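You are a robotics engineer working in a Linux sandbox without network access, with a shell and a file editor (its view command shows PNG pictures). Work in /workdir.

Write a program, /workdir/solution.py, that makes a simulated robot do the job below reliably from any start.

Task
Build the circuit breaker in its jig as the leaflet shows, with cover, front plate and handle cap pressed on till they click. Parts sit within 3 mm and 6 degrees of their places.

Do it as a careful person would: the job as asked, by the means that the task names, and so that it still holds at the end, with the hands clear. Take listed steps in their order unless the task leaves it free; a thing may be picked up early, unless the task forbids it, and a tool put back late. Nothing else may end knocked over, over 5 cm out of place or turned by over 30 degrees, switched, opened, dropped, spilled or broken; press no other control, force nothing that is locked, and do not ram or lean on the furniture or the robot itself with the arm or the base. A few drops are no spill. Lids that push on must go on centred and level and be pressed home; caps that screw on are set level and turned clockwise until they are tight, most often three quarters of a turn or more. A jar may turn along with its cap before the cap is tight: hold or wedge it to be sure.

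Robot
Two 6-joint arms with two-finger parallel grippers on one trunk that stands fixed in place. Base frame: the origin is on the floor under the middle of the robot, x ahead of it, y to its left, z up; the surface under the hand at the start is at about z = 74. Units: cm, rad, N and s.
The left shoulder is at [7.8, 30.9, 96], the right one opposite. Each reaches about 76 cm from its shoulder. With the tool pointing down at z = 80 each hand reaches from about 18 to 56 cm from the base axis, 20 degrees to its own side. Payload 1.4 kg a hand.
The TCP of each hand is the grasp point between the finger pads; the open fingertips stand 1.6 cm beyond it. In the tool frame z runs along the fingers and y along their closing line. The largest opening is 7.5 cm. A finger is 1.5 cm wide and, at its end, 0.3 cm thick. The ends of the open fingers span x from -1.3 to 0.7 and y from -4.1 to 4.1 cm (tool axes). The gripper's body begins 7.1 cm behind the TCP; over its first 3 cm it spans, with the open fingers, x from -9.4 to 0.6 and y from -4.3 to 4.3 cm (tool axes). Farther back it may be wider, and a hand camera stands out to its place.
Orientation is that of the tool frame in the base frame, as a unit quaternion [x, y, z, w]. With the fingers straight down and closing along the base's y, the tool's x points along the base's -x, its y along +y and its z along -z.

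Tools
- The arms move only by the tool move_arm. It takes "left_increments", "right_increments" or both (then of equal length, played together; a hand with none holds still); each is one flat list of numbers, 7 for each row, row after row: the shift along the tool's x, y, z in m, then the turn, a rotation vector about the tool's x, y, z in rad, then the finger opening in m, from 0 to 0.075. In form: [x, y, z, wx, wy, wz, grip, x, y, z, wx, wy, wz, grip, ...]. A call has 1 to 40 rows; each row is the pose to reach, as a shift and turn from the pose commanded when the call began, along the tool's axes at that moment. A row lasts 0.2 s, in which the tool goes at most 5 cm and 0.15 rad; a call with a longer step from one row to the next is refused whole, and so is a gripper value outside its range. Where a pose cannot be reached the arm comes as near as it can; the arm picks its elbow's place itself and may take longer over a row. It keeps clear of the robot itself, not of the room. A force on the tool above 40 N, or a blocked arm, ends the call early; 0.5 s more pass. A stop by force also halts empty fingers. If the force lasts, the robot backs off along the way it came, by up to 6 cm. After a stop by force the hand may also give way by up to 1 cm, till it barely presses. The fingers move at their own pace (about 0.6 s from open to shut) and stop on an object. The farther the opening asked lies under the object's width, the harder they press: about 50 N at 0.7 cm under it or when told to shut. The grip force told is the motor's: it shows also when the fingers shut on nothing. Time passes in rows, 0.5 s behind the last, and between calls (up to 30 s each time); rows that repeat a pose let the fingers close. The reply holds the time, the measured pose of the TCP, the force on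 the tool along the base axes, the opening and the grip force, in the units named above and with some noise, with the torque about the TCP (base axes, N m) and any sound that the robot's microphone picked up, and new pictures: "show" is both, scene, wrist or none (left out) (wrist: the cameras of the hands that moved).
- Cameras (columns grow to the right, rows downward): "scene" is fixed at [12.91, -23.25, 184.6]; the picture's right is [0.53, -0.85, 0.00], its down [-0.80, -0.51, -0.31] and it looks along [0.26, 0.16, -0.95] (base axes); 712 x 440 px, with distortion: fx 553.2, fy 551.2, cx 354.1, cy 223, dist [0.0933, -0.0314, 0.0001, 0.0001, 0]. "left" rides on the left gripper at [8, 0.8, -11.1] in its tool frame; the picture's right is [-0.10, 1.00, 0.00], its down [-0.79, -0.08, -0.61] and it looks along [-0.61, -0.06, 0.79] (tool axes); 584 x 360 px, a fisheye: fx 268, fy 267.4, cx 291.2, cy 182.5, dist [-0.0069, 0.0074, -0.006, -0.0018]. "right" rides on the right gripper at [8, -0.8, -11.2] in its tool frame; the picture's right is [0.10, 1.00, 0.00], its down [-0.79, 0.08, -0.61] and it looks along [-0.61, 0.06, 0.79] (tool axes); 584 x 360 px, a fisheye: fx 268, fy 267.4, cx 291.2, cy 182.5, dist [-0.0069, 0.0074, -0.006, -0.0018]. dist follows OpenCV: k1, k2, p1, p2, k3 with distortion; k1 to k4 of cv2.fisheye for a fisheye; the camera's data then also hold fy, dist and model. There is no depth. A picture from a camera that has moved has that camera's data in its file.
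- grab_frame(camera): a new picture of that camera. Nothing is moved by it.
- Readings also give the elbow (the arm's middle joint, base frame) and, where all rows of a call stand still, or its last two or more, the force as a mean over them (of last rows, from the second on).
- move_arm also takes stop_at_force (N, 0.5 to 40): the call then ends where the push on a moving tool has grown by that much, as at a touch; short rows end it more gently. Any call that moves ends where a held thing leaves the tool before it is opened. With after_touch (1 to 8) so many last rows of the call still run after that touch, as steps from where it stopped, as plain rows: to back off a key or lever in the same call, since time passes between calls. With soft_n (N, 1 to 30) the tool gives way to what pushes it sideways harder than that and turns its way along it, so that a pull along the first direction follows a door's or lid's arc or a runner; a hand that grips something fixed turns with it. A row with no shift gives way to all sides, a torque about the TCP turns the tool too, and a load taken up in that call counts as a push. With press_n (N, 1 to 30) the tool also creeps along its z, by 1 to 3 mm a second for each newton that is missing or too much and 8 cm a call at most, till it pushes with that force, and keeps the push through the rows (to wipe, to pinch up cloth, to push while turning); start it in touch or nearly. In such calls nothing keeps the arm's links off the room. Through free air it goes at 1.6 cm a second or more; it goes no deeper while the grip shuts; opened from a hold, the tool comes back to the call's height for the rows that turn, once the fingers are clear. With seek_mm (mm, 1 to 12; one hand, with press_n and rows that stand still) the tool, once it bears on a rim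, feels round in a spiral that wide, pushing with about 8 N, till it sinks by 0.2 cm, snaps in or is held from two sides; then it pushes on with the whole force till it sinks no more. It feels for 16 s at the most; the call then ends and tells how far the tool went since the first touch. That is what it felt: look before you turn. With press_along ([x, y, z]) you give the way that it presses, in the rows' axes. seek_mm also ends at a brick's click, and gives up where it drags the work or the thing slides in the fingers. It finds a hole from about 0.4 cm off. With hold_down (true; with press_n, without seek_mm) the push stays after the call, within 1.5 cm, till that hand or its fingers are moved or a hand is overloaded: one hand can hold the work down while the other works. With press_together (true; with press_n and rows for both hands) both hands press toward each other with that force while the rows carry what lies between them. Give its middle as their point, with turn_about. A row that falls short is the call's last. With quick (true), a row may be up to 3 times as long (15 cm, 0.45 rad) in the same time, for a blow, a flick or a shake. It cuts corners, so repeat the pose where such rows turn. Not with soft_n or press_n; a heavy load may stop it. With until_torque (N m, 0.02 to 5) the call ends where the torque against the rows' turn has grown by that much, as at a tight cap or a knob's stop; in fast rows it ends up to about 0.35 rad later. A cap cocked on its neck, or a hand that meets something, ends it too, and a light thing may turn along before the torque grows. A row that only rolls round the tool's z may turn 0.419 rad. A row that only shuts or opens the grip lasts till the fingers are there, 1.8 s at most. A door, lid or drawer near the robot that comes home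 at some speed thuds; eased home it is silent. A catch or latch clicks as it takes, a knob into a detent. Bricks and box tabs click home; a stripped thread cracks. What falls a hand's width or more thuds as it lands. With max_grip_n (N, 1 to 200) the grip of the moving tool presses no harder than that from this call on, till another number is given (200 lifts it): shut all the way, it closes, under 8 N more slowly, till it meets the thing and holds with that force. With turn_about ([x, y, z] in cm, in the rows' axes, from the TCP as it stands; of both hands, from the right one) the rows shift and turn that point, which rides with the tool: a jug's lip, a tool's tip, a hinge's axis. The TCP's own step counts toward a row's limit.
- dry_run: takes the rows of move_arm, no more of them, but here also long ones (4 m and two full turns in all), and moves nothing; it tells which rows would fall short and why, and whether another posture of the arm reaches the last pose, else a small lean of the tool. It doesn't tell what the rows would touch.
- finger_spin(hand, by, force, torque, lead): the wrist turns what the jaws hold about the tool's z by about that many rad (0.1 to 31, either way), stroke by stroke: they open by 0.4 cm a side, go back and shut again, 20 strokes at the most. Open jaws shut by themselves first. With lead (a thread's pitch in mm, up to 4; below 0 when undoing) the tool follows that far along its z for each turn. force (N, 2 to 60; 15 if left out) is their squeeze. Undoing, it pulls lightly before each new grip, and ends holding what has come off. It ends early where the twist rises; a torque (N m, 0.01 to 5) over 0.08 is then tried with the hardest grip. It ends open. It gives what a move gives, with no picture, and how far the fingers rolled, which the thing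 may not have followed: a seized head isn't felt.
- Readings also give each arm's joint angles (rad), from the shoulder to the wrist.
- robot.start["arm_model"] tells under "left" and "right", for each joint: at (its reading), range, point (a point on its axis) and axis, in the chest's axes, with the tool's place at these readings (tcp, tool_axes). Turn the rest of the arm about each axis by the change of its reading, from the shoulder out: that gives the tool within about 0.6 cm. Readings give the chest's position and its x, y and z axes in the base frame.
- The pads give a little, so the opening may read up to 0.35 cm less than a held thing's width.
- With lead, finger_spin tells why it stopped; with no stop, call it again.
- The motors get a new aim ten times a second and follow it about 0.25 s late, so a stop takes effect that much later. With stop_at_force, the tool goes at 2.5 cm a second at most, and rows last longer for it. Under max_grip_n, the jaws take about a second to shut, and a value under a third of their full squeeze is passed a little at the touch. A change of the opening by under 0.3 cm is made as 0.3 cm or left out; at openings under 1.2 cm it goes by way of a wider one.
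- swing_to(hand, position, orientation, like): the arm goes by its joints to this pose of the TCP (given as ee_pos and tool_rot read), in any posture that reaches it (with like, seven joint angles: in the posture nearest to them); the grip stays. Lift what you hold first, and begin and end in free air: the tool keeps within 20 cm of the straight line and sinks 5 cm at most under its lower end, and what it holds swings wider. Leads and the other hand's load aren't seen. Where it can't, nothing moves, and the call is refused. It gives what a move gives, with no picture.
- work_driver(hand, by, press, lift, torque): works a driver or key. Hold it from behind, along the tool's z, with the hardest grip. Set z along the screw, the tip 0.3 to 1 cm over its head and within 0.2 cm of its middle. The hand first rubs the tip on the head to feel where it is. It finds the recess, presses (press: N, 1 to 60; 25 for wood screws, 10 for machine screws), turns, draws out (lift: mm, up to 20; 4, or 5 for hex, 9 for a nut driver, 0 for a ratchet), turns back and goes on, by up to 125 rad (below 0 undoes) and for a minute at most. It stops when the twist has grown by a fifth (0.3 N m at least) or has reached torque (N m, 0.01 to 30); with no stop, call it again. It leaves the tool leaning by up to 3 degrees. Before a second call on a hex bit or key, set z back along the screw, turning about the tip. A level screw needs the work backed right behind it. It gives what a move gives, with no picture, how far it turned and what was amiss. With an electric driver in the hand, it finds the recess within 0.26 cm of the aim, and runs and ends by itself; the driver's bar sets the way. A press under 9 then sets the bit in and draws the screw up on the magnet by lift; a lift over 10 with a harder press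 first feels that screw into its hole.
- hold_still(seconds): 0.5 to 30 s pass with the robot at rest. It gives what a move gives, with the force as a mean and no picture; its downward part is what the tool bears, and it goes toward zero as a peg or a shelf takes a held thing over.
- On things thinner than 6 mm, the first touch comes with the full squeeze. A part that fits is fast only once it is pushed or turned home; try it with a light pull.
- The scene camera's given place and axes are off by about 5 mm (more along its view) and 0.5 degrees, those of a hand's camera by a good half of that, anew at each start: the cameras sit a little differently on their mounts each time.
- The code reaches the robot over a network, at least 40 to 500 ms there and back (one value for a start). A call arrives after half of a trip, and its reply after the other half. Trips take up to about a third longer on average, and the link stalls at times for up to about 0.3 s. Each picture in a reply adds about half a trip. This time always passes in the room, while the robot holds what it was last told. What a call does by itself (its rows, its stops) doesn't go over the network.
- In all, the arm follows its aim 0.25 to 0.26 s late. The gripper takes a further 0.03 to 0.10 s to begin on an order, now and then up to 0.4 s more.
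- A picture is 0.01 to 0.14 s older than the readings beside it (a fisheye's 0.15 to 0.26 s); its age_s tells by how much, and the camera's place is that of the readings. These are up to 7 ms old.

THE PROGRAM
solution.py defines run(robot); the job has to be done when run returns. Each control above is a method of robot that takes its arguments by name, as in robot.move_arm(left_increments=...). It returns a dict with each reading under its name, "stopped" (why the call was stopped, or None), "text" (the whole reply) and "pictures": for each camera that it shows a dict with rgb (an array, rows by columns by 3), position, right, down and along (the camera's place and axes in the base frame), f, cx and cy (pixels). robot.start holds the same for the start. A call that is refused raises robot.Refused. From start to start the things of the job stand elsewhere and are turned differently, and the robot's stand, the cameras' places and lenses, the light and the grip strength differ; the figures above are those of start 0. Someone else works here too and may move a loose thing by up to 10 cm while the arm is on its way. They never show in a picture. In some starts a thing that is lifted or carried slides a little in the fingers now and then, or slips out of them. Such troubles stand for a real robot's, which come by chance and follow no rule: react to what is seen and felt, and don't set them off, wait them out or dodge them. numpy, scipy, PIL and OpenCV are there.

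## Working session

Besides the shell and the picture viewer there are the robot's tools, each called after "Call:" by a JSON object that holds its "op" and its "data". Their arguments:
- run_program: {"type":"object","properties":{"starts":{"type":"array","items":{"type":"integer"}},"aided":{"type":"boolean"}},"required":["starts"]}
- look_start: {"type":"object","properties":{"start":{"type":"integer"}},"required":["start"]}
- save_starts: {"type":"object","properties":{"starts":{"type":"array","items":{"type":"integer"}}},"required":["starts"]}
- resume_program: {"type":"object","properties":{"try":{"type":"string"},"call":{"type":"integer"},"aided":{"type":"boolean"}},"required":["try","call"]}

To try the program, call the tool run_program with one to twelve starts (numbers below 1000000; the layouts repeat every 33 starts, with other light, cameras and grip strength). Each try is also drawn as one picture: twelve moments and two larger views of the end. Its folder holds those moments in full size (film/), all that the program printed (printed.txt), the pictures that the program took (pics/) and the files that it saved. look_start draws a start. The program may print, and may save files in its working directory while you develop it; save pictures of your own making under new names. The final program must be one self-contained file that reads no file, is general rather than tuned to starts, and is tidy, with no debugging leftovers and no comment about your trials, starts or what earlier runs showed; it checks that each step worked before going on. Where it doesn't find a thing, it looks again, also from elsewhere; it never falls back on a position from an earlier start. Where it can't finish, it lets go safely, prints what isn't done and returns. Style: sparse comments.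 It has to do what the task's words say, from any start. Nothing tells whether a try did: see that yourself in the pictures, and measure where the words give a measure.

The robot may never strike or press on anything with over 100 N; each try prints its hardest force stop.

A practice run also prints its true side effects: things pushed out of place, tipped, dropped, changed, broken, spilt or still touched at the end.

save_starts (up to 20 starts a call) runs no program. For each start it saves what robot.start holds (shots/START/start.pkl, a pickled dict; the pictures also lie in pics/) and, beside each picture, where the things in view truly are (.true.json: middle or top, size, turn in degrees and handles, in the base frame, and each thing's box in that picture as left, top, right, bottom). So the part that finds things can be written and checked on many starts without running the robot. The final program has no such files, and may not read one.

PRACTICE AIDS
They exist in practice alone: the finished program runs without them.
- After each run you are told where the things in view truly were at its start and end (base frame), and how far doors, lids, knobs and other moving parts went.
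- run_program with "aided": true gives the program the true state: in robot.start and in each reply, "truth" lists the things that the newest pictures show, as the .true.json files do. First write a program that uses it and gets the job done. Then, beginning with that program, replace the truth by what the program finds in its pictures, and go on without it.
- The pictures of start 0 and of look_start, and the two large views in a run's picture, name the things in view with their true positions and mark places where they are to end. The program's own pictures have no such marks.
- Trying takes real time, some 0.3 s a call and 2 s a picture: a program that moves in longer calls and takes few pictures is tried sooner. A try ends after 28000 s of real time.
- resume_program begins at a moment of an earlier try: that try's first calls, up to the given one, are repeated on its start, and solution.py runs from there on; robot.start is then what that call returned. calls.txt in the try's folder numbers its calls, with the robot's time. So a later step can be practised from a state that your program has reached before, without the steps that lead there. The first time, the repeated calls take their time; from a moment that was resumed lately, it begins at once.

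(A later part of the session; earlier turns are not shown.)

```bash
cd /workdir && cat src/d_view.py src/i_find.py
```

```text
# ---------------------------------------------------------------- pictures

class View:
    """A picture with the place of its camera (columns: right, down, along)."""

    def __init__(self, picture):
        self.focal = np.array([picture['f'], picture['fy']], float)
        self.middle = np.array([picture['cx'], picture['cy']], float)
        self.dist, self.fisheye = np.array(picture['dist'], float), picture['model'] == 'fisheye'
        axes = np.array([picture['right'], picture['down'], picture['along']], float).T
        self.told = pose(picture['position'], Rotation.from_matrix(axes).as_matrix())
        self.place = self.told
        rgb = picture['rgb'].astype(np.float32)
        r, g, b = rgb[::3, ::3].reshape(-1, 3).T
        mat = (g > 1.2 * r) & (g > 1.05 * b) & (g > 50)
        gain = TONES[0, 0] / np.percentile(np.c_[r, g, b][mat], 60, axis=0) if mat.sum() > 200 else 1
        self.rgb = cv2.GaussianBlur((rgb * gain).astype(np.float32), (0, 0), 0.6)

    def bend(self, r):
        k = self.dist
        if self.fisheye:
            return r * (1 + r ** 2 * (k[0] + r ** 2 * (k[1] + r ** 2 * (k[2] + r ** 2 * k[3]))))
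        r = np.tan(np.minimum(r, 0.95))
        return r * (1 + r ** 2 * (k[0] + r ** 2 * (k[1] + r ** 2 * k[4])))

    def lens(self, p):
        side = np.maximum(np.hypot(p[:, 0], p[:, 1]), 1e-9)
        angle = np.minimum(np.arctan2(side, p[:, 2]), 1.45)
        return p[:, :2] * (self.bend(angle) / side)[:, None] * self.focal + self.middle

    def pixels(self, points):
        return self.lens(apply(inv(self.place), np.reshape(points, (-1, 3))))

    def rays(self, uv):
        d = (np.reshape(uv, (-1, 2)) - self.middle) / self.focal
        r = np.maximum(np.hypot(d[:, 0], d[:, 1]), 1e-9)
        angles = np.linspace(0, 1.45 if self.fisheye else 0.95, 600)
        a = np.interp(r, self.bend(angles), angles)
        return np.c_[d * (np.sin(a) / r)[:, None], np.cos(a)] @ self.place[:3, :3].T

    def inside(self, uv, margin=4):
        h, w = self.rgb.shape[:2]
        ok = (uv > margin).all(-1) & (uv[..., 0] < w - 1 - margin) & (uv[..., 1] < h - 1 - margin)
        return ok & (np.linalg.norm(uv - self.middle, axis=-1) < 282 - margin) if self.fisheye else ok

    def sample(self, uv, image=None):
        uv = uv.astype(np.float32)
        image = self.rgb if image is None else image
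        return cv2.remap(image, uv[..., 0], uv[..., 1], cv2.INTER_LINEAR, borderMode=cv2.BORDER_REPLICATE)


class Outline:
    """The edges of one of the things that a view should show, and the change of colour across them."""

    def __init__(self, view, things, k):
        shape, t = things[k]
        self.view, eye = view, view.place[:3, 3]
        facing = np.r_[shape.planes[:, :3] @ apply(inv(t), eye) + shape.planes[:, 3] > 0, True]
        i = np.flatnonzero(facing[shape.sides].any(1))
        points = apply(t, shape.marks[i])
        uv = view.pixels(points)
        along = (view.pixels(points + shape.tangents[i] @ t[:3, :3].T * 0.01) - uv) * 100
        length = np.linalg.norm(along, axis=1)
        far = np.linalg.norm(points - eye, axis=1)
        scale = view.focal[0] / far
        ok = view.inside(uv) & (length > 0.3 * scale)
        i, uv, far, length, along = i[ok], uv[ok], far[ok], length[ok], along[ok]
        across = along[:, ::-1] * (1, -1) / length[:, None]
        ok = cast(things, eye, view.rays(uv))[0] > far - 0.06
        i, uv, far, length, across = i[ok], uv[ok], far[ok], length[ok], across[ok]
        met = [cast(things, eye, view.rays(uv + across * s)) for s in (-1.3, 1.3, -3.5, 3.5)]
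        change = tone(*met[1][1:3]) - tone(*met[0][1:3])
        contrast = np.linalg.norm(change, axis=1)
        shiny = np.isin(met[0][1], METALS) | np.isin(met[1][1], METALS) | (met[0][1] == met[1][1])
        shiny &= far < 16  # near the hand, its shadow and its mirror image may turn a contrast round
        ok = (contrast > 30) & ((met[0][3] == k) | (met[1][3] == k))
        for depth, paint, _, _ in met:
            ok &= (paint != FINGER) | (depth > far)
        self.index, self.across, self.shiny = i[ok], across[ok], shiny[ok]
        self.marks, self.contrast = shape.marks[self.index], contrast[ok]
        self.change = change[ok] / contrast[ok, None]
        self.weight = np.minimum(length[ok] / 12, 1)

    def measure(self, t, reach):
        """Offsets of the seen edges in pixels, their weights, and how they vary with a twist of the thing."""
        view, n = self.view, self.across
        if not len(n):
            return np.zeros(0), np.zeros(0), np.zeros((0, 6))
        local = inv(view.place) @ t
        p = apply(local, self.marks)
        uv = view.lens(p)
        s = np.arange(-reach - 1.5, reach + 1.6, 0.5)
        line = uv[:, None] + n[:, None] * s[:, None]
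        along = n[:, None, ::-1] * (1.2, -1.2)
        profile = (view.sample(line) + view.sample(line + along) + view.sample(line - along)) / 3
        slope = profile[:, 4:] - profile[:, :-4]
        match, strength = (slope * self.change[:, None]).sum(2), np.linalg.norm(slope, axis=2) + 1e-6
        match = np.maximum(match * np.clip(match / strength, 0, 1) ** 2, 0.7 * strength * self.shiny[:, None])
        mid, s = match[:, 1:-1], s[3:-3]
        peak = (mid >= match[:, :-2]) & (mid > match[:, 2:])
        fit = np.minimum(mid / self.contrast[:, None], 0.55) * np.exp(-0.5 * (s / reach) ** 2) * peak
        j, each = fit.argmax(1), np.arange(len(n))
        a, b, c = match[each, j], match[each, j + 1], match[each, j + 2]
        offset = s[j] + 0.25 * (a - c) / np.minimum(a - 2 * b + c, -1e-6)
        found = (fit[each, j] > 0.08) & (b > 9)
        weight = found * self.weight * np.clip(b / 35, 0, 1) ** 2
        grad = np.stack([((view.lens(p + local[:3, k] * 0.01) - uv) * n).sum(1) * 100 for k in range(3)], 1)
        return np.where(found, offset, 0), weight, np.c_[grad, np.cross(self.marks, grad)]


class Fit:
    """Where the edges put things[k]; spread says how far it may be from where it is given, in the axes of frame."""

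    def __init__(self, view, things, k, spread, reaches, frame=None, guess=None):
        things, (shape, prior) = list(things), things[k]
        frame = pose(prior[:3, 3]) if frame is None else frame
        stiff = adjoint(inv(frame) @ prior) / np.array(spread)[:, None]
        stiff, t = stiff.T @ stiff, prior if guess is None else guess
        for n, reach in enumerate(reaches):
            if n % 2 == 0:
                things[k] = shape, t
                outline = Outline(view, things, k)
            offset, weight, slope = outline.measure(t, reach)
            step, away = np.zeros(6), untwist(inv(prior) @ t)
            for tolerance in (0.6, 0.6, 0.3, 0.3, 0.3, 0.3):
                w = weight / (1 + ((offset - slope @ step) / (reach * tolerance)) ** 2) ** 2 / (reach * 0.3) ** 2
                info = slope.T @ (w[:, None] * slope)
                step = np.linalg.solve(info + stiff, slope.T @ (w * offset) - stiff @ away)
            t = t @ twist(step)
        offset = offset - slope @ step
        self.place, self.info, self.pull = t, info, slope.T @ (w * offset)
        self.seen, self.focus = outline.weight.sum(), (w @ outline.marks + 1e-6 * shape.centre) / (w.sum() + 1e-6)
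        self.score = ((np.abs(offset) < 1) * (weight > 0)) @ outline.weight / max(self.seen, 8)


def hues(rgb):
    r, g, b = np.moveaxis(np.maximum(rgb, 0) + 12, -1, 0)
    return np.stack([(r - g) / (r + g + b) * 0.7, (2 * b - r - g) / (r + g + b) * 0.4, np.log(r + g + b)], -1)


HUES = hues(TONES)


def misfit(seen, paint, side):
    hue = HUES[paint, side]
    strength = norm(hue[:2])
    u, v = hue[:2] / max(strength, 1e-6) if strength else (1, 0)
    white = np.array([(u, v, 0), (-v, u, 0), (0, 0, 1)]).T / (0.022 + 0.2 * strength, 0.022 + 0.06 * strength, 0.3)
    return np.log1p(np.minimum((((seen - hue) @ white) ** 2).sum(-1), 30) / 2)


def search(view, shape, poses, reach, hidden=(), cells=22):
    """Slides the shape's likeness over the picture. Gives (share explained, pose) for each pose, best first."""
    eye, centre = view.place[:3, 3], apply(poses[0], shape.centre)
    far = norm(centre - eye)
    ahead = (centre - eye) / far
    right = np.cross(ahead, view.place[:3, 1])
    right /= norm(right)
    axes = np.array([right, np.cross(ahead, right), ahead])
    cell = max(shape.radius / cells, far / view.focal[0])
    half, slack = int(shape.radius / cell) + 4, int(reach / cell) + 1
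    u, v = np.meshgrid(*[np.arange(-half - slack, half + slack + 1) * cell] * 2)
    rays = np.stack([u, v, np.full_like(u, far)], -1) @ axes
    rays /= np.linalg.norm(rays, axis=2, keepdims=True)
    uv = view.pixels(eye + rays).reshape(*u.shape, 2)
    seen = hues(view.sample(uv))
    valid = view.inside(uv) & (cast(hidden, eye, rays.reshape(-1, 3))[0] > far).reshape(u.shape)
    as_mat = np.minimum(misfit(seen, 0, 0), misfit(seen, 0, 1))
    other = np.minimum(as_mat, 1.6)
    gains, found, size, padded = {}, [], 2 * half + 1, [fft.next_fast_len(len(u), True)] * 2
    middle = rays[slack:-slack, slack:-slack].reshape(-1, 3)
    for t in poses:
        _, paint, normal, which = cast([(shape, t)], eye, middle)
        code = np.where(which == 0, paint * 2 + (normal[:, 2] < 0.5), -2).reshape(size, size)
        body = (code >= 0).astype(np.uint8)
        code[cv2.dilate(body, np.ones((5, 5), np.uint8)) > body] = -1
        codes = np.unique(code[code > -2])
        for c in set(codes) - set(gains):
            gain = other - misfit(seen, c // 2, c % 2) if c >= 0 else 0.4 - other / 2
            gains[c] = fft.rfft2((gain * valid).astype(np.float32), padded)
        masks = fft.rfft2((code == codes[:, None, None]).astype(np.float32), padded).conj()
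        total = fft.irfft2(sum(gains[c] * mask for c, mask in zip(codes, masks)), padded)[:2 * slack + 1, :2 * slack + 1]
        row, col = np.unravel_index(total.argmax(), total.shape)
        ray = rays[row + half, col + half]
        swing = pose(eye) @ pose(r=rot(np.cross(ahead, ray))) @ pose(-eye)
        found.append((total[row, col] / max(body.sum(), 1), swing @ t))
    return sorted(found, key=lambda f: -f[0])



# ---------------------------------------------------------------- finding things

SURVEY = {'right': [(30, -48), (54, -46), (58, -20), (31, -18)], 'left': [(31, 10), (58, 10), (54, 36), (30, 36)]}


def grounded(view, shape, t, rest=np.eye(4)):
    """The place on the table, on the same line of sight."""
    eye, middle = view.place[:3, 3], apply(t, shape.centre)
    level = turn(EZ, heading(t @ inv(rest))) @ rest
    height = TABLE + apply(rest, shape.centre)[2]
    return shifted(level, eye + (middle - eye) * (height - eye[2]) / (middle[2] - eye[2]) - apply(level, shape.centre))


def find_mount(arm, views):
    """Corrects the camera's place on the hand from the outline of the fingers."""
    shifts = []
    for view in views:
        view.place = arm.told_mount
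        fit = Fit(view, [(hand(round(view.opening, 1), 'black'), np.eye(4))], 0, np.r_[[0.3] * 3, [0.006] * 3],
                  (10, 8, 6, 4, 3, 2), pose(view.place[:3, 3]))
        shifts.append(untwist(fit.place))
    arm.mount = inv(twist(np.median(shifts, 0))) @ arm.told_mount


def sight_jig(world, view, near, reach):
    view.arm.locate(view)
    hidden = world.scene(view, world.things)
    near = grounded(view, JIG.shape, search(view, JIG.shape, [near], reach, hidden)[0][1])
    near = search(view, JIG.shape, [shifted(near, EZ * z) @ turn(EZ, a) for a in (-8, 0, 8) for z in (-2, 0, 2)], 2, hidden)[0][1]
    fit = Fit(view, [(JIG.shape, near)] + hidden, 0, (2, 2, 2, 0.08, 0.08, 0.08), (8, 6, 4, 3, 2, 2))
    if fit.score > 0.6 and fit.seen > 300:
        if not world.all(JIG):
            world.things.append(Thing(JIG, grounded(view, JIG.shape, fit.place)))
        world.sightings.append(Sighting(view, world.jig, fit))
        world.solve(6)
        return True


def find_jig(world, views):
    found = []
    for view in views:
        view.arm.locate(view)
        for x, y in itertools.product((38, 54), (-28, -12, 4)):
            score, t = search(view, JIG.shape, [pose((x, y, TABLE))], 10, world.scene(view))[0]
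            found.append((score, view, grounded(view, JIG.shape, t)))
    return any(sight_jig(world, view, t, 3) for _, view, t in sorted(found, key=lambda f: -f[0])[:4])


def survey(world):
    """Pictures of the whole table, and of the jig from several sides to learn the errors of the arms."""
    views = []
    for arm in world.arms[::-1]:
        mine = [v for x, y in SURVEY[arm.side] for v in world.look(arm, (x, y, TABLE), 31)]
        find_mount(arm, mine)
        if not world.all(JIG) and not find_jig(world, mine):
            mine += [v for y in (-30, -10, 10) for v in world.look(arm, (46, y, TABLE), 36, 30)]
            if not find_jig(world, mine):
                raise Trouble('the jig is not to be seen')
        jig = world.jig
        for far, roll, lean in ((28, 0, 0), (24, 80, 0), (22, 0, 20), (24, -80, 0)):
            for view in world.look(arm, jig.middle, far, roll, lean):
                sight_jig(world, view, jig.place, 7)
                mine.append(view)
        views += mine
    return views


CELL = 0.25
GROUND = np.stack(np.meshgrid(np.arange(16, 90, CELL), np.arange(-76, 60, CELL), [TABLE], indexing='ij'), -1)[:, :, 0]


def clutter(world, views, height):
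    """For each spot of the table, the share of the views in which something unknown shows there in place of the mat."""
    mat, other, points = np.zeros(GROUND.shape[:2]), np.zeros(GROUND.shape[:2]), GROUND + (0, 0, height)
    for view in views:
        view.arm.locate(view)
        eye, (h, w) = view.place[:3, 3], view.rgb.shape[:2]
        coarse = np.stack(np.meshgrid(np.arange(0, w, 3), np.arange(0, h, 3)), -1)
        known = (cast(world.scene(view), eye, view.rays(coarse))[3] >= 0).reshape(coarse.shape[:2])
        known = cv2.dilate(known.astype(np.uint8), np.ones((3, 3), np.uint8))
        uv, far = view.pixels(points).reshape(*mat.shape, 2), np.linalg.norm(points - eye, axis=2)
        weight = (view.inside(uv) & (far < 52) & (view.sample(uv / 3, known) == 0)) * (30 / far) ** 4
        r, g, b = np.moveaxis(view.sample(uv) + 6, -1, 0)
        green = (g > 1.28 * r) & (g > 1.08 * b) & (g < 1.6 * b) & (g > 45)
        mat, other = mat + weight * green, other + weight * ~green
    return (other / (mat + other + 0.02)).astype(np.float32), (mat / (mat + other + 0.02)).astype(np.float32)


def find_leaflet(world, views):
    other, mat = clutter(world, views, 0.3)
    u, v = np.meshgrid(np.arange(-52, 53) * CELL, np.arange(-100, 101) * CELL, indexing='ij')
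    found = []
    for angle in np.radians(np.arange(-24, 25, 1.0)):
        x, y = u * np.cos(angle) + v * np.sin(angle), np.abs(v * np.cos(angle) - u * np.sin(angle))
        mask = (np.abs(x) < 2) * (y < 21) * np.sign(x) + (x > 0) * (x < 2) * (np.abs(y - 21.3) < 2) * np.sign(21.3 - y) * 3
        match = cv2.matchTemplate(other - mat, mask.astype(np.float32), cv2.TM_CCORR) / np.abs(mask).sum()
        i, j = np.unravel_index(match.argmax(), match.shape)
        found.append((match[i, j], pose(GROUND[i + 52, j + 100], rot(EZ * angle))))
    score, place = max(found, key=lambda f: f[0])
    if score > 0.45:
        world.things.append(Thing(LEAFLET, place))


def inland(mat):
    """How far each spot lies within the outline of the mat."""
    table = np.zeros(mat.shape, np.uint8)
    plain = cv2.erode((mat > 0.7).astype(np.uint8), np.ones((5, 5), np.uint8))
    pieces = cv2.findContours(plain, cv2.RETR_EXTERNAL, cv2.CHAIN_APPROX_SIMPLE)[0]
    if pieces:
        least = max(map(cv2.contourArea, pieces)) / 10
        cv2.fillConvexPoly(table, cv2.convexHull(np.vstack([p for p in pieces if cv2.contourArea(p) >= least])), 1)
    return cv2.distanceTransform(table, cv2.DIST_L2, 3) * CELL


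def blobs(world, views, margin=0.7):
    """Spots on the mat where something stands that is not known yet."""
    other, mat = clutter(world, views, 0.5)
    within = inland(mat)
    other = np.maximum(other * (within > 1), 0.8 * clutter(world, views, 4)[0] * (within > 4))
    other *= np.min([np.linalg.norm((GROUND - arm.chain.base)[..., :2], axis=2) for arm in world.arms], 0) < 78
    for leaflet in world.all(LEAFLET):
        x, y, _ = np.moveaxis(apply(inv(leaflet.place), GROUND), -1, 0)
        other *= (x < -margin) | (np.abs(y) > 22.3 + margin)
    smooth, wide, spots = cv2.GaussianBlur(other, (0, 0), 3), cv2.GaussianBlur(other, (0, 0), 8), []
    smooth += wide
    while len(spots) < 60 and smooth.max() > 0.45:
        i, j = np.unravel_index(smooth.argmax(), smooth.shape)
        spots.append(GROUND[i, j])
        cv2.circle(smooth, (int(j), int(i)), int(12 + 30 * max(wide[i, j] - 0.6, 0)), 0, -1)
    return spots


def clearest(world, views, point, radius, skip=()):
    probes = point + np.array([(0, 0, 0), (1, 0, 0), (-1, 0, 0), (0, 1, 0), (0, -1, 0)]) * radius * 0.7
    ranks = []
    for view in views:
        eye = view.place[:3, 3]
        far = np.linalg.norm(probes - eye, axis=1)
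        clear = view.inside(view.pixels(probes)) & (far < 56)
        if clear.any():
            clear &= cast(world.scene(view, skip), eye, (probes - eye) / far[:, None])[0] > far - 0.5
        ranks.append(clear.mean() ** 2 * 20 / far[0] * (clear.mean() > 0.5))
    return [views[i] for i in np.argsort(ranks)[::-1] if ranks[i] > 0]


def shows(view, paint, point, radius):
    steps = np.linspace(-radius, radius, 41) * view.focal[0] / norm(point - view.place[:3, 3])
    seen = hues(view.sample(view.pixels(point) + np.stack(np.meshgrid(steps, steps), -1)))
    return (np.minimum(misfit(seen, paint, 0), misfit(seen, paint, 1)) < 0.8).mean() * 4 * radius ** 2 > 0.5


def judge(world, thing, views, reach=0.7, skip=()):
    """How well the views agree with a thing, by colours and by edges, and each view's fit."""
    shape, scores, fits = thing.kind.shape, [], []
    for view in views:
        hidden = world.scene(view, [thing, *skip])
        likeness, guess = search(view, shape, [thing.place], reach, hidden)[0]
        fit = Fit(view, [(shape, thing.place)] + hidden, 0, (0.6, 0.6, 0.15, 0.008, 0.008, 0.15), (4, 3, 2, 2), guess=guess)
        scores.append(likeness + fit.score)
        fits.append(fit)
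    return np.mean(scores), fits


def recognise(world, views, kind, spot, reach, rests, skip=()):
    """The best reading of what stands at a spot as a thing of this kind: (score, thing, sightings)."""
    shape, best, tried = kind.shape, (0, None, []), []
    views = clearest(world, views, spot + EZ * 1.5, shape.radius, skip)[:3]
    if not any(shows(view, kind.marker, spot + EZ * 1.5, shape.radius + reach / 2) for view in views):
        return best
    for view, rest in itertools.product(views[:2], rests):
        poses = [turn(EZ, a) @ rest for a in range(0, 360, 15)]
        poses = [shifted(t, spot - apply(t, shape.centre) * (1, 1, 0)) for t in poses]
        found = search(view, shape, poses, reach, world.scene(view, skip))
        for likeness, t in found[:6]:
            t = grounded(view, shape, t, rest)
            if likeness > max(found[0][0] - 0.2, best[0] - 1.25, 0.1) and not any(alike(kind, t, u, 1.2, 0.4) for u in tried):
                tried.append(t)
                thing = Thing(kind, t)
                thing.local = grounded(view, shape, judge(world, thing, [view], 0.3, skip)[1][0].place, rest)
                score, fits = judge(world, thing, views, 1.0, skip)
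                if score > best[0]:
                    best = score, thing, [Sighting(v, thing, f) for v, f in zip(views, fits) if f.score > 0.5]
        if not tried and rest is rests[-1]:
            break
    return best


def alike(kind, a, b, length, angle):
    steps = untwist(inv(a) @ b @ np.array(kind.turns))
    return ((np.linalg.norm(steps[:, :3], axis=1) < length) & (np.linalg.norm(steps[:, 3:], axis=1) < angle)).any()


def observe(world, view, things, farthest=36):
    """Adds what the view tells about these things to the calibration."""
    view.arm.locate(view)
    for thing in things:
        if norm(thing.middle - view.place[:3, 3]) < farthest and view.inside(view.pixels(thing.middle))[0]:
            fit = world.fit(view, thing)
            if fit.score > 0.6 and fit.seen > 12:
                world.sightings.append(Sighting(view, thing, fit))


def footprint(thing):
    return cv2.convexHull(apply(thing.place, thing.kind.shape.points)[:, :2].astype(np.float32))


def overlap(a, b):
    return cv2.intersectConvexConvex(footprint(a), footprint(b))[0] > 0.25 * min(cv2.contourArea(footprint(t)) for t in (a, b))


def missing(world):
    held = [arm.held.kind for arm in world.arms if arm.held]
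    return [k for k in [RACK] + ORDER if len(world.all(k)) + held.count(k) < k.count]


def detect(world, views, fallen=False):
    """Finds the things that are still missing in these views."""
    for least in (1.2, 1.0, 0.85):
        kinds = [k for k in missing(world) if k is not BARRIER or fallen]
        if not kinds:
            return
        found = []
        for spot, kind in itertools.product(blobs(world, views), kinds):
            rests = kind.rests if fallen or kind is CAP else kind.rests[:1]
            found.append(recognise(world, views, FULL_RACK if kind is RACK else kind, spot, 1.5 + kind.shape.radius * 0.4, rests))
        for score, thing, sightings in sorted(found, key=lambda f: -f[0]):
            if thing and thing.kind is FULL_RACK:
                thing.kind = RACK
            if score > least and thing.kind in missing(world) and not any(
                    overlap(thing, t) for t in world.things if t.kind is not LEAFLET):
                world.things.append(thing)
                world.sightings += sightings
                if thing.kind is RACK:
                    slots = turn(EZ, 180 * (abs(heading(thing.place)) > 90))
                    world.things += [Thing(BARRIER, slots @ seat, thing) for seat in RACK.seats]
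        world.solve(3)


def take_stock(world):
    views = survey(world)
    find_leaflet(world, views)
    detect(world, views)
    for _ in range(2):
        world.sightings = [s for s in world.sightings if s.thing.kind is JIG]
        for view in views:
            observe(world, view, [t for t in world.things if t.kind not in (JIG, LEAFLET) and not t.host])
        world.solve(3)
    for arm in world.arms[::-1]:
        for view in world.look(arm, world.jig.middle, 32, 0, 40):
            sight_jig(world, view, world.jig.place, 2)
    world.inland = inland(clutter(world, views, 0)[1])
    return views
```

```bash
cd /workdir && cat dev.py devlog.py only.py brief.py ed.py; cat py
```

```text
import pickle,sys,os,glob,json,time
for f in sorted(glob.glob('/workdir/src/*.py')): exec(compile(open(f).read(),f,'exec'))
exec(compile(open('/workdir/devlog.py').read(),'devlog.py','exec'));LOUD=True
np.set_printoptions(precision=2,suppress=True,linewidth=170)
def load(run): return pickle.load(open(glob.glob(f'/workdir/runs/{run:03d}_*/log.pkl')[0],'rb'))
def pic(l): return list(l['pictures'].values())[0]
def start(i): return pickle.load(open(f'/workdir/shots/{i}/start.pkl','rb'))
def save(name,im): cv2.imwrite(f'/workdir/v/{name}.png',np.clip(im,0,255).astype(np.uint8)[...,::-1])
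def grid(ims,n):
    ims=list(ims)
    while len(ims)%n: ims.append(np.zeros_like(ims[0]))
    return np.vstack([np.hstack(ims[k:k+n]) for k in range(0,len(ims),n)])
def overlay(view,things,ks=None,c=None,w=160,size=460,gamma=.75,text='',reach=2):
    ks=range(len(things)) if ks is None else ks
    if c is None: c=view.pixels(apply(things[ks[0]][1],things[ks[0]][0].centre))[0]
    s=size/w;o=np.array(c)-w/2
    M=np.array([[s,0,-o[0]*s],[0,s,-o[1]*s]])
    im=cv2.warpAffine(view.rgb,M,(size,size),flags=cv2.INTER_CUBIC)
    im=np.ascontiguousarray((np.clip(im/255,0,1)**gamma*255).astype(np.uint8))
    for k in ks:
        if not len(things[k][0].marks): continue
        ol=Outline(view,things,k);off,wt,_=ol.measure(things[k][1],reach)
        uv=(view.pixels(apply(things[k][1],ol.marks))-o)*s
        for u,f,ww in zip(uv,off,wt):
            cv2.circle(im,(int(u[0]*16),int(u[1]*16)),16,(255,0,255) if ww==0 or abs(f)>1 else (0,255,255),-1,cv2.LINE_AA,4)
    cv2.putText(im,str(text),(3,14),0,.5,(255,255,0),1)
    return im
def plot(series,w=320,h=240,title='',line=True):
    im=np.full((h,w,3),255,np.uint8);X=np.concatenate([np.asarray(s[0],float) for s in series]);Y=np.concatenate([np.asarray(s[1],float) for s in series])
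    x0,x1,y0,y1=X.min(),X.max()+1e-9,Y.min(),Y.max()+1e-9
    f=lambda x,y:(int(35+(x-x0)/(x1-x0)*(w-45)),int(h-20-(y-y0)/(y1-y0)*(h-40)))
    if y0<0<y1: cv2.line(im,f(x0,0),f(x1,0),(190,190,190))
    if x0<0<x1: cv2.line(im,f(0,y0),f(0,y1),(190,190,190))
    for (x,y),c in zip(series,[(0,0,220),(220,0,0),(0,150,0),(200,120,0),(150,0,150),(0,0,0)]*5):
        p=[f(a,b) for a,b in zip(x,y)]
        for a,b in zip(p,p[1:]):
            if line: cv2.line(im,a,b,tuple((k+400)//3 for k in c),1,cv2.LINE_AA)
        for a in p: cv2.circle(im,a,2,c,-1)
    for t,p in ((f'{y1:.3g}',(0,22)),(f'{y0:.3g}',(0,h-20)),(f'{x0:.3g}',(30,h-4)),(f'{x1:.3g}',(w-40,h-4)),(title,(60,12))): cv2.putText(im,t,p,0,.4,(0,0,0))
    return im
def runlog(run,s=None):
    f=glob.glob(f'/workdir/runs/{run:03d}_start{s if s is not None else "*"}')[0]
    if not os.path.exists(f+'/log.stream'): return pickle.load(open(f+'/log.pkl','rb'))
    d=dict(log=[],states={},marks={})
    for what,k,x in records(f+'/log.stream'):
        if what=='start': d['start']=x
        elif what=='log': d['log'].append(x)
        else: d[what][k]=x
    return d
class Replay:
    class Refused(Exception): pass
    def __init__(s,d): s.start=d['start'];s.log=d['log'];s.n=0
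    def __getattr__(s,name):
        def call(**kw):
            if s.n>=len(s.log): raise SystemExit('log ends')
            n,k,r=s.log[s.n];s.n+=1
            assert n==name,(s.n,n,name)
            return r
        return call
def truth(s):
    T={}
    for c in ('scene','left','right'):
        j=json.load(open(f'/workdir/shots/{s%33}/pics/000_{c}.true.json'));j=j if isinstance(j,list) else j.get('things',j)
        for t in j: T[(t['name'],tuple(t['centre']))]=t
    return list(T.values())
def surveyed(f,fn=None):
    d=pickle.load(open(f+'/log.pkl','rb'));G=[r for n,k,r in d['log'] if n=='grab_frame']
    class R:
        start=d['start']
        def grab_frame(s,camera): return G.pop(0)
    w=World(R());w.look=lambda arm,*a:[arm.picture()] if G and arm.side in G[0]['pictures'] else []
    return w,(fn or survey)(w)
class Resume(Replay):
    def __init__(s,d,n): Replay.__init__(s,d);s.n=n
def at(run,s,n):
    """world as of the last mark at or before call n, with a replaying robot"""
    d=runlog(run,s);m=max(k for k in d['marks'] if k<=n);r=Resume(d,m);w=thaw(World(r),d['marks'][m][1]);return w,r,d['marks'][m][0]

@functools.lru_cache(3)
def cached(run,s): return runlog(run,s)
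def state(run,s,n):
    """world after call n was worked on, and the last picture up to then"""
    d=cached(run,s);w=thaw(World(Resume(d,0)),pickle.loads(d['states'][min(n,max(d['states']))]))
    m=max(i for i in range(n) if d['log'][i][0]=='grab_frame');v=thaw(World(Resume(d,m)),pickle.loads(d['states'][m]))
    side=d['log'][m][1]['camera'];view=[a for a in v.arms if a.side==side][0].picture()
    arm=[a for a in w.arms if a.side==side][0];view.arm=arm;view.held=arm.held if view.held else None;o=w.other(arm);view.beside=[(hand(round(o.opening,1)),o.tool)]
    return w,view
def drawn(w,view,things,c=None,width=200,size=460,text=''):
    sh=w.scene(view,things);mine=[(t.kind.shape,view.tool@shifted(t.local,-t.bias) if isinstance(t,Held) else t.place) for t in things]
    return overlay(view,mine+sh,range(len(things)),c,width,size,text=text)
def commands(run,s):
    """per move: (n, side, joint commands of the rows, q before, q after, force)"""
    d=cached(run,s);st=d['start'];out=[];C={h:Chain(st,h) for h in('left','right')}
    rd=lambda r,h:pose(r[h+'_ee_pos'],Rotation.from_quat(r[h+'_tool_rot']).as_matrix())
    T={h:rd(st,h) for h in C};Q={h:C[h].inverse(T[h]) for h in C}
    for n,(name,kw,r) in enumerate(d['log']):
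        if name!='move_arm': continue
        h='left' if 'left_increments' in kw else 'right';R=np.reshape(kw[h+'_increments'],(-1,7))
        P=np.array([T[h]]+[T[h]@pose(x[:3]*100,rot(x[3:6])) for x in R]);q=C[h].inverse(rd(r,h))
        out.append((n+1,h,C[h].inverse(P),Q[h],q,np.array(r[h+'_wrist_force'])));Q[h]=q
        T[h]=rd(r,h) if r['stopped'] or 'out of reach' in r['text'] else P[-1]
    return out
import re
def pecks(run,s):
    """(n, kind, seat, off(6), z commanded, force, last of its round)"""
    out=[];L=open('/workdir/runs/%03d_start%d/say.txt'%(run,s)).read().split('\n');K={k.name:k for k in ORDER}
    for i,l in enumerate(L):
        m=re.match(r'\d+ ([a-z ]+) \[([^\]]*)\] \w+ \[',l)
        if m and m[1] in K: kind=K[m[1]];p=np.array(m[2].split(),float);seat=min(kind.seats,key=lambda t:norm(t[:3,3]-p))
        if ' peck ' in l:
            v=[np.array(x.split(),float) for x in re.findall(r'\[([^\]]*)\]',l)]
            out.append((int(l.split()[0]),kind,seat,np.r_[v[1],np.radians(v[2])],float(re.search(r'\] (-?[\d.]+) \[',l)[1]),v[3],' peck ' not in L[i+1]))
    return out
def world_at(run,s,n):
    d=cached(run,s);w=thaw(World(Resume(d,0)),pickle.loads(d['states'][min(n,max(d['states']))]))
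    if w.inland is None and w.all(JIG): w.inland=np.maximum(GROUND[...,0]-w.jig.middle[0]+20,0)
    return w
def sidepic(run,s,n,width=150,size=460):
    w,v=state(run,s,n);a=w.other(v.arm)
    if a.held: sh=[(BARRIER.shape,a.tool@a.held.place)]
    else: sh=[(BARRIER.shape,w.things[-1].place)];w.things.pop()
    return overlay(v,sh+w.scene(v),[0],None,width,size,text='%d:%d'%(s,n))
def raw(run,s,a,b):
    d=cached(run,s)
    for n,h,Q,q0,q,f in commands(run,s):
        if a<=n<=b:
            r=d['log'][n-1][2];C=Chain(d['start'],h);t=r['text']
            print(n,h[0],len(Q)-1,'q',q,'room %.2f'%C.room(Q).min(),'miss',(C.forward(q)-C.forward(Q[-1]))[:3,3],'F',f,r[h+'_opening'],r['stopped'] or '',t[t.find('out of reach')-30:][:150] if 'out of reach' in t else '',r.get('heard') or '')
def pmap(f,xs):
    from concurrent.futures import ProcessPoolExecutor
    with ProcessPoolExecutor(2,mp_context=multiprocessing.get_context('spawn'),max_tasks_per_child=1) as p: return list(p.map(f,xs))


import pickle, time, traceback, sys, os
np.set_printoptions(precision=2,suppress=True,linewidth=170)
LINES=[];WORLDS=[]
_init=World.__init__
def _new(w,r): _init(w,r);WORLDS.append(w)
World.__init__=_new
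def say(*a):
    line='%d '%(TAP.n if 'TAP' in globals() else 0)+' '.join(map(str,a))
    if 'TAP' in globals(): TAP.said.write(line+'\n');TAP.said.flush()
    if globals().get('LOUD') or 'TAP' in globals() and a[0] in('TROUBLE','   DOES NOT SIT'): print(line)
def describe(w,p):
    g=p.grasp;a=p.thing.place@g;b=(w.all(JIG)[0].place@p.goal if p.drop is not None else p.goal)@g
    return '%s %s %s%s%.0f/%.0f%s=%.1f'%(p.thing.kind.name[:4],p.thing.middle[:2].round(),p.arm.side[0].upper(),'xyz'[np.abs(g[:3,1]).argmax()],tilt(a@DOWN),tilt(b@DOWN),'>%s'%p.goal[:2,3].round() if p.drop is None else 'd%.1f'%p.drop if p.drop>0 else '',p.cost)+(' then '+describe(w,p.onward) if p.onward else '')
class Tap:
    def __init__(s, robot):
        s.r=robot;s.start=robot.start;s.Refused=robot.Refused;s.n=s.pictures=0;s.f=open('log.stream','wb');s.said=open('say.txt','w')
    def put(s,*x): pickle.dump(x,s.f);s.f.flush()
    def __getattr__(s, name):
        def call(**kw):
            if WORLDS: s.put('states',s.n,pickle.dumps(freeze(WORLDS[-1],True)))
            r=getattr(s.r,name)(**kw);s.put('log',s.n,(name,kw,dict(r)));s.n+=1;s.pictures+=name=='grab_frame';return r
        return call
def records(f):
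    with open(f,'rb') as h:
        while True:
            try: yield pickle.load(h)
            except (EOFError,pickle.UnpicklingError): return
def freeze(w,light=False):
    things=list({id(t):t for t in w.things+[s.thing for s in w.sightings]+[t.host for t in w.things if t.host]}.values())
    ix=lambda t:[id(x) for x in things].index(id(t))
    return dict(things=[(t.kind.name,t.local.copy(),ix(t.host) if t.host else None,t in w.things,{k:v for k,v in vars(t).items() if k not in('kind','local','host')}) for t in things],
        arms=[{k:(v if k!='held' or not v else (v.kind.name,{k:x for k,x in vars(v).items() if k not in('kind','look','mask')})) for k,v in vars(a).items() if k not in('robot','chain','latest')} for a in w.arms],
        sightings=[(w.arms.index(s.arm),ix(s.thing),{k:v for k,v in vars(s).items() if k not in('arm','thing')}) for s in w.sightings if not light],
        more={k:v for k,v in vars(w).items() if k not in('arms','things','sightings') and not(light and k=='inland')})
def thaw(w,d):
    K={k.name:k for k in globals().values() if isinstance(k,Kind) and k is not FULL_RACK}
    T=[Thing(K[n],l) for n,l,*_ in d['things']]
    for t,(_,_,h,_,m) in zip(T,d['things']): t.host=None if h is None else T[h];vars(t).update(m)
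    w.things=[t for t,x in zip(T,d['things']) if x[3]];w.sightings=[]
    for a,v in zip(w.arms,d['arms']):
        vars(a).update(v)
        if 'command' not in v: a.command=a.chain.forward(a.q+a.lag)
        if a.held: n,m=a.held;a.held=Held.__new__(Held);vars(a.held).update(m);a.held.kind=K[n]
    for a,t,v in d['sightings']:
        s=Sighting.__new__(Sighting);vars(s).update(v);s.arm,s.thing=w.arms[a],T[t];w.sightings.append(s)
    vars(w).update(d['more'])
    if w.inland is not None: w.inland=w.inland.astype(np.float32)
    elif w.all(JIG): w.inland=np.maximum(GROUND[...,0]-w.jig.middle[0]+20,0)
    return w
def mark(w,tag):
    say('MARK',*tag)
    if 'TAP' in globals():
        d=freeze(w);d['more']['inland']=d['more']['inland'].astype(np.float16);TAP.put('marks',TAP.n,(tag,d))
if 'run' in globals():
  _run=run
  def run(robot):
    global TAP
    import resource
    TAP=Tap(robot);t0=time.time();c0=time.process_time()
    if robot.start.get('time_s',9)>1:
        for line in open('/workdir/resume.txt'):
            f,n=line.split();n=int(n)
        print('resumed',f,n)
        if os.path.exists('/workdir/runs/%s/log.stream'%f): R=records('/workdir/runs/%s/log.stream'%f)
        else:
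            d=pickle.load(open('/workdir/runs/%s/log.pkl'%f,'rb'));R=[('start',0,d['start'])]+[('log',k,x) for k,x in enumerate(d['log'])]+[('marks',k,x) for k,x in d['marks'].items()];del d
        for what,k,x in R:
            if k<n or what=='marks' and k==n: TAP.put(what,k,x)
            if what=='start': TAP.start=x
            if what=='marks' and k==n: frozen=x[1]
        del R;TAP.n=n
        globals()['take_stock']=lambda w:thaw(w,frozen)
    else: TAP.put('start',0,dict(robot.start))
    try: _run(TAP)
    except Exception: traceback.print_exc(limit=-3,file=sys.stdout)
    print('calls',TAP.n,'pictures',TAP.pictures,'real',round(time.time()-t0),'cpu',round(time.process_time()-c0),'MB',resource.getrusage(resource.RUSAGE_SELF).ru_maxrss//1024)

def open_steps(world):
    return [(BARRIER, seat) for seat in BARRIER.seats if not world.all(JIG) or not world.occupant(BARRIER, seat)]
_stock=take_stock
def take_stock(world):
    _stock(world)
    if 42.5<world.jig.middle[0]<47.5:
        plan=next_move(world,BARRIER,BARRIER.seats[2]);fetch(world,plan,False);arm=plan.arm
        spot=[s for s in free_spots(world,COVER,world.relief())+free_spots(world,BARRIER,world.relief()) if 0<s[1]<40][0]
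        world.travel(arm,shifted(arm.tool,spot+EZ*12-arm.tool[:3,3]));arm.held=None;arm.set_grip(3)
        say('DROPPED at',spot);look_again(world,spot)
        things=world.loose();say([(t.kind.name,t.middle,tilt(t.place)) for t in things if t.kind is BARRIER])
import sys,re
run,s,a,b=map(int,sys.argv[1:5]);out=[];last=None
f=lambda x:'('+' '.join('%g'%round(float(v),2) for v in x.split())+')'
for l in open('runs/%03d_start%d/say.txt'%(run,s)):
    n=int(l.split()[0])
    if not a<=n<=b or 'MARK' in l: continue
    v=re.findall(r'\[([^\]]*)\]',l);w=l.split()
    if w[1]=='peck': last=(v[0],float(v[2].split()[2]));continue
    if w[1]=='aim':
        p=[float(x)+float(y) for x,y in zip(last[0].split(),v[0].split()+[0])];t='%.2f,%.2f,%.2f~%s'%(*p,w[-3][1:3] if w[-3][0]=='0' else 'ok')
    elif w[1] in('jig','host'): t='%s%s/%s%s'%(w[1][0].upper(),w[2][1:],w[3],f(v[0]))
    elif w[1] in('still','rehearsed'): continue
    else: t='\n'*(l[len(w[0])+1]!=' ' or w[1]=='DOES')+'%d '%n+re.sub(r'\[([^\]\']*)\]',lambda m:f(m[1]),' '.join(w[1:]))
    out.append(t)
print(' | '.join(out).replace(' | \n','\n'))
def sub(f,a,b,n=1):
    f='/workdir/'+(f if '.' in f else __import__('glob').glob('/workdir/src/%s_*.py'%f)[0][9:])
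    s=open(f).read();assert a in s,(f,a);open(f,'w').write(s.replace(a,b) if n==0 else s.replace(a,b,n))
def between(f,a,b,new):
    f='/workdir/'+(f if '.' in f else __import__('glob').glob('/workdir/src/%s_*.py'%f)[0][9:])
    s=open(f).read();i=s.index(a);j=s.index(b,i+1) if b else len(s);open(f,'w').write(s[:i]+new+s[j:])
#!/bin/bash
cd /workdir; export OMP_NUM_THREADS=1 OPENBLAS_NUM_THREADS=1; cat > q_tmp$$.py; (echo "from dev import *"; cat q_tmp$$.py) > q_$$.py; rm q_tmp$$.py; python q_$$.py "$@"; mv q_$$.py /tmp/last_q.py
```

```bash
cd /workdir && python3 brief.py 21 22 0 9999 | cut -c1-1500 | tail -n 16
```

```text
58 fixed contact (5.16 3.4 1.31) fixe (65 -3) Ry40/40>(36 -1)=8.1 | 61 sight 0.76+0.67 (-0.05 -0.25 0.05) -1.1 | 61 solved (-0.02 0.05 -0) (-0 0.08 0.02) | 62 at (0.01 0.13 0.04) (0.17 -0.19 0.21) (0.3 -0.2 0.5) | 63 grip 1.94 of 2.00 | 64 held 0.58 (-0.2 -0.04 0.04) (0.01 0.02 -0.04) bias 0.27 | 68 down (0 0.06 0.08) (-1 -0.4 3.4)
71 fixed contact (5.16 3.4 1.31) fixe (36 -1) Ry35/35d0.1=5.3 | 74 sight 0.69+0.80 (-0.1 0.36 0.22) -0.1 | 74 solved (0 0 0) (-0.01 0.01 0) | 75 at (0.05 -0.01 -0.01) (0.13 0.24 -0.38) (-0.2 -0.1 1.6) | 76 grip 1.91 of 2.00 | 77 held 0.83 (-0.05 -0.02 -0.05) (0.04 -0.23 0.19) bias 0.31 | J.75/735(0.05 -0.16 -0.04) | 0.16,0.07,0.29~.6 | J.66/728(-0.01 -0.15 -0.09) | 0.23,0.04,0.30~.4 | 86 HEARD None stopped in row 14 (right hand): the held thing left the tool; the commanded pose is now the measured one
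86 TROUBLE the fixed contact slipped out of the fingers | 93 looked again; missing ['fixed contact']
93 fixed contact (5.16 3.4 1.31) fixe (65 5) Ly40/40>(36 -1)=8.9 | 98 sight 0.93+0.65 (-0.39 -0.43 0.1) 2.0 | 98 solved (0.08 -0.01 0.04) (0.13 -0.07 0.01) | 99 at (-0.08 0.05 0.05) (-0.33 0.16 0.25) (0.5 -0.3 1.2) | 100 grip 1.91 of 2.00 | 101 held 0.56 (-0.35 -0 0.16) (-0 -0.03 0.01) bias 0.31 | 104 hand 0.71 (0.07 -0.02 -0.03) (0.17 0.62 0.12) moved 0.08 | 105 down (-0 0.1 0.27) (-1 0.1 4.6)
108 fixed contact (5.16 3.4 1.31) fixe (35 -1) Rx30/30=5.8 | 112 sight 1.08+0.72 (-0.51 -1.09 0.39) -2.4 | 112 solved (0.02 0.03 -0.02) (0.03 0.05 0) | 113 at (-0.02 -0.09 0.02) (0.11 0.17 0.18) (0.4 0.1 1.1) | 114 grip 1.42 of 1.48 | 115 held 0.59 (0.04 -0.17 -0.08) (0.05 0.08 0.21) bias 0.58 | J.79/968(0.06 0.02 0.09) | 0.15,0.50,3.30~.0 | J.82/958(0.07 0.04 -0.03) | 0.08,0.51,3.36~.0 | 0.35,0.47,3.35~.0 | 0.21,0.38,3.38~.0 | J.80/1011(0.02 0.13 -0.09) | 0.27,0.28,3.42~.0 | 0.02,0.26,3.39~.0 | 0.14,0.17,3.32~.0 | J.81/1021(0.02 0.15 -0.05) | 0.13,0.11,3.34~.0 | 0.06,0.23,3.31~.0 | 0.13,0.07,3.31~.0 | J.80/989(0.07 0.03 -0.11) | 0.22,0.09,3.33~.0 | 0.20,0.25,3.35~.0 | 0.08,0.13,3.35~.0 | J.82/997(0.05 0.08 -0.09) | -0.05,0.22,3.35~.0 | 0.24,0.37,3.36~.0 | -0.02,0.26,3.36~.0 | J.82/1012(0.01 0.19 -0.13) | 0.12,0.09,3.39~.0 | 0.16,0.12,3.36~.0 | 0.06,0.15,3.37~.0 | J.81/1004(0.02 0.15 -0.14) | 0.13,0.04,3.39~.0 | 0.04,0.40,3.39~.0 | 0.17,0.05,3.38~.0 | J.79/993(0.08 0.06 -0.12) | 0.14,0.07,3.39~.0 | 0.25,0.28,3.39~.0
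150 TROUBLE the fixed contact does not go in | 155 down (-0.2 -0.11 0.07) (-1 -2.1 3.6)
158 fixed contact (5.16 3.4 1.31) fixe (36 7) Rx35/35d0.0=6.0 | 161 sight 0.93+0.61 (-0.05 -0.02 0.61) 0.5 | 161 solved (0.01 0.04 -0.02) (0.01 0.05 -0.01) | 162 at (-0.05 -0.03 0.07) (-0 0.3 -0.04) (-0.2 -0.9 1.2) | 163 grip 1.39 of 1.48 | 164 held 0.64 (0.07 -0.16 -0.07) (0.05 0.14 0.19) bias 0.47 | J.83/1038(0.05 0.01 0.05) | 0.19,0.47,3.33~.0 | J.85/997(0.02 -0.01 -0.05) | 0.18,0.44,3.38~.0 | 0.26,0.33,3.39~.0 | 0.18,0.34,3.37~.0 | J.83/996(0.03 -0.05 -0.06) | 0.12,0.36,3.41~.0 | 0.24,0.12,3.42~.0 | 0.20,0.11,3.42~.0 | J.85/1013(0 -0.02 -0.08) | 0.22,0.19,3.42~.0 | 0.19,0.09,3.42~.0 | 0.04,0.13,3.43~.0 | J.85/1018(0.04 -0.01 -0.07) | 0.13,0.08,3.43~.0 | 0.24,0.16,3.45~.0 | 0.19,0.12,3.44~.0 | J.85/1026(-0.01 -0.01 -0.07) | 0.20,0.15,3.45~.0 | 0.12,0.08,3.45~.0 | 0.29,0.08,3.45~.0 | J.85/1028(0.04 -0.03 -0.07) | 0.16,0.19,3.45~.0 | 0.16,0.10,3.44~.0 | 0.35,0.06,3.42~.0 | J.85/1030(-0.04 0.03 -0.05) | 0.14,0.07,3.43~.0 | 0.16,0.09,3.42~.0 | 0.11,0.15,3.43~.0 | J.85/1005(0.01 -0.02 -0.08) | 0.18,0.10,3.46~.0 | 0.20,0.11,3.46~.0
200 TROUBLE the fixed contact does not go in | 204 hand 0.77 (-0.09 0.02 0.31) (0.04 -0.49 -0.09) moved 0.11 | 205 down (-0.08 -0.16 0.25) (-1.5 -1.6 4.1)
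208 fixed contact (5.16 3.4 1.31) fixe (35 -1) Rx30/30=6.6 | 211 sight 1.03+0.67 (-0 -0.05 0.54) -0.3 | 211 solved (0.02 0.03 -0.02) (0.03 0.05 -0) | 212 at (0.03 0.01 0.07) (0.17 0.15 0.13) (-0.4 0.2 0.8) | 213 grip 1.42 of 1.48 | 214 held 0.61 (0.06 -0.15 0.03) (0.04 -0.14 0.22) bias 0.44 | J.74/1040(0.02 0.01 0.1) | 0.18,0.48,3.25~.0 | J.81/968(-0 0.08 -0.04) | 0.04,0.53,3.34~.0 | 0.29,0.46,3.29~.0 | 0.18,0.48,3.32~.0 | J.80/973(0.02 0.05 -0.05) | 0.15,0.34,3.35~.0 | 0.00,0.38,3.33~.0 | 0.29,0.46,3.36~.0 | J.81/978(0.02 0.04 -0.06) | 0.03,0.26,3.37~.0 | 0.28,0.41,3.36~.0 | 0.06,0.38,3.38~.0 | J.82/990(-0.02 0.1 -0.06) | 0.14,0.16,3.39~.0 | 0.05,0.31,3.38~.0 | 0.12,0.44,3.39~.0 | J.79/993(-0.04 0.14 -0.07) | 0.06,0.13,3.39~.0 | 0.09,0.27,3.39~.0 | 0.13,0.32,3.42~.0 | J.80/983(0.01 0.06 -0.04) | 0.02,0.20,3.40~.0 | 0.20,0.26,3.36~.0 | 0.06,0.35,3.37~.0 | J.80/964(0.04 -0.05 -0.03) | 0.04,0.31,3.36~.0 | 0.11,0.23,3.39~.0 | -0.02,0.38,3.38~.0 | J.81/978(0.04 0.02 -0.06) | 0.34,0.31,3.38~.0 | 0.13,0.26,3.38~.0
249 TROUBLE the fixed contact does not go in | 254 down (0.01 -0.12 -0.03) (-0.9 -1.4 1.7)
257 fixed contact (5.16 3.4 1.31) fixe (36 -1) Ry35/35d0.1=5.8 | 260 sight 0.59+0.78 (0.19 -0.12 0.16) -0.5 | 260 solved (0 0.01 0.02) (0.02 0.02 0.01) | 261 at (-0.03 0.01 -0.02) (-0.14 -0.06 0.01) (0.9 0.5 1.1) | 262 grip 1.88 of 2.00 | 263 held 0.86 (-0.02 -0.04 -0.03) (0.02 -0.07 0.33) bias 0.31 | J.77/655(0.03 -0.1 -0) | 0.94,0.69,3.37~.0 | J.73/557(-0.01 -0.11 -0.11) | 0.69,0.54,3.39~.0 | 0.49,0.38,3.37~.0 | 0.32,0.23,3.37~.0 | J.75/648(-0.03 -0.09 -0.14) | 0.45,0.30,3.44~.0 | 0.31,0.07,3.42~.0 | 0.33,0.10,3.42~.0 | J.74/686(-0.05 -0.09 -0.14) | -1.24,-0.26,0.76~.0 | -1.25,-0.36,0.84~.0 | -1.21,-0.35,0.87~.0 | J.74/799(0.04 -0.24 -0.11) | -1.19,-0.26,0.89~.0 | -1.21,-0.25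,0.90~.0 | -1.22,-0.24,0.85~.0 | J.72/795(0.06 -0.22 -0.08) | -1.28,-0.21,0.84~.0 | -1.25,-0.16,0.87~.0 | -1.26,-0.15,0.83~.0 | J.69/787(0.08 -0.26 -0.09) | -1.30,-0.14,0.78~.0 | -1.24,-0.15,0.88~.0 | -1.27,-0.15,0.88~.0 | J.71/788(0.1 -0.26 -0.11) | -1.30,-0.08,0.80~.0 | -1.27,-0.15,0.86~.0 | -1.23,-0.16,0.87~.0 | J.72/787(0.08 -0.25 -0.09) | -1.30,-0.09,0.81~.0 | -1.25,-0.16,0.88~.0
315 TROUBLE the fixed contact does not go in | 320 down (0.02 -0.02 0.16) (-1.7 -2.2 3.2)
323 fixed contact (5.16 3.4 1.31) fixe (49 7) Ry35/35d0.1=6.5 | 326 sight 0.72+0.69 (-0.06 -0.32 0.36) 0.2 | 326 solved (0 0.01 -0.01) (-0 0 -0.01) | 327 at (-0.13 -0.07 0.04) (0.02 -0.44 0.03) (0.5 0.3 1.9) | 328 grip 1.91 of 2.00 | 329 held 0.78 (-0.07 -0.01 -0.13) (-0.03 -0.03 0.57) bias 0.42 | J.72/637(-0.04 -0.11 0.07) | 1.00,0.67,3.25~.0 | J.72/536(-0.09 -0.06 0.03) | 0.59,0.41,3.27~.0 | 0.36,0.37,3.22~.0 | -1.07,-0.23,0.82~.0 | J.68/704(0.04 -0.18 -0.08) | -1.12,-0.19,0.90~.0 | -1.08,-0.21,0.92~.0 | -1.08,-0.21,0.97~.0 | J.71/760(0.05 -0.15 -0.06) | -1.10,-0.22,0.99~.0 | -1.09,-0.17,0.98~.0 | -1.09,-0.20,1.02~.0 | J.74/798(0.06 -0.17 -0.08) | -1.11,-0.14,1.02~.0 | -1.09,-0.11,1.03~.0 | -1.10,-0.13,1.00~.0 | J.70/783(0.1 -0.18 -0.08) | -1.12,-0.12,1.02~.0 | -1.10,-0.11,1.03~.0 | -1.10,-0.10,1.05~.0 | J.74/803(0.08 -0.16 -0.07) | -1.11,-0.12,1.02~.0 | -1.11,-0.11,1.05~.0 | -1.10,-0.12,1.03~.0 | J.72/804(0.08 -0.15 -0.06) | -1.12,-0.11,1.03~.0 | -1.13,-0.15,1.07~.0 | -1.11,-0.11,1.01~.0 | J.72/803(0.07 -0.16 -0.1) | -1.10,-0.06,1.06~.0 | -1.09,-0.05,1.05~.0
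385 TROUBLE the fixed contact does not go in | 390 down (0.07 -0.01 -0.05) (-0.7 -0.1 3.4)
393 fixed contact (5.16 3.4 1.31) fixe (56 -19) Ry40/40d0.2=6.5 | 396 sight 0.73+0.71 (-0.24 -0.33 0.21) 0.4 | 396 solved (-0.01 0 -0) (-0.01 0.02 0) | 397 at (-0.1 -0.04 0.09) (-0.07 -0.31 -0.17) (0.4 -0.1 1.7) | 398 grip 1.88 of 2.00 | 399 held 0.78 (-0.23 -0 0.08) (-0 0.04 -0.03) bias 0.32 | J.72/642(-0.03 -0.05 0.05) | 402 hand 0.68 (0.09 0 -0.07) (0.03 -1.4 0.03) moved 0.05 | 0.87,0.58,3.37~.0 | J.68/516(-0.1 -0.02 -0.03) | 404 hand 0.69 (0.09 0.01 -0.09) (-0.04 -1.63 -0.03) moved 0.05 | 0.90,0.67,3.42~.0 | 0.65,0.43,3.38~.0 | 0.56,0.31,3.39~.0 | J.73/555(-0.11 -0.03 -0.06) | 408 hand 0.60 (0.07 0.01 -0) (-0.06 -1.25 -0.08) moved 0.06 | 0.40,0.21,3.41~.0 | -1.20,-0.29,2.24~.0 | -0.91,-0.29,0.82~.0 | J.72/761(0.01 -0.1 -0.06) | 413 hand 0.77 (0.13 -0.01 -0.2) (0.02 -0.31 0.08) moved 0.02 | -0.92,-0.24,0.91~.0 | -0.90,-0.25,0.93~.0 | -0.90,-0.21,0.95~.0 | J.72/759(0.04 -0.13 -0.08) | 420 hand 0.79 (0.12 -0.01 -0.19) (0.12 -0.56 0.14) moved 0.02 | -0.92,-0.15,1.01~.0 | -0.95,-0.21,0.93~.0 | -0.94,-0.22,0.94~.0 | J.67/768(0.08 -0.12 -0.06) | 427 hand 0.81 (0.12 -0.01 -0.21) (0.09 -0.56 0.13) moved 0.02 | -0.96,-0.23,0.93~.0 | -0.97,-0.20,0.92~.0 | -0.97,-0.20,0.93~.0 | J.67/757(0.08 -0.13 -0.07) | 434 hand 0.80 (0.12 -0.01 -0.2) (0.06 -0.37 0.1) moved 0.01 | -0.98,-0.23,0.96~.0 | -0.97,-0.21,0.94~.0 | -0.97,-0.18,0.95~.0 | J.69/755(0.07 -0.13 -0.05) | 441 hand 0.81 (0.12 -0.01 -0.21) (0.09 -0.31 0.12) moved 0.01 | -0.97,-0.18,0.94~.0 | -0.97,-0.19,0.92~.0 | -0.98,-0.20,0.91~
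452 TROUBLE the fixed contact does not go in | 456 hand 0.81 (0.1 0.01 -0.13) (-0.12 -0.05 -0.09) moved 0.03 | 457 down (0.25 0.16 0.14) (-1.3 -1.3 2.6)
```

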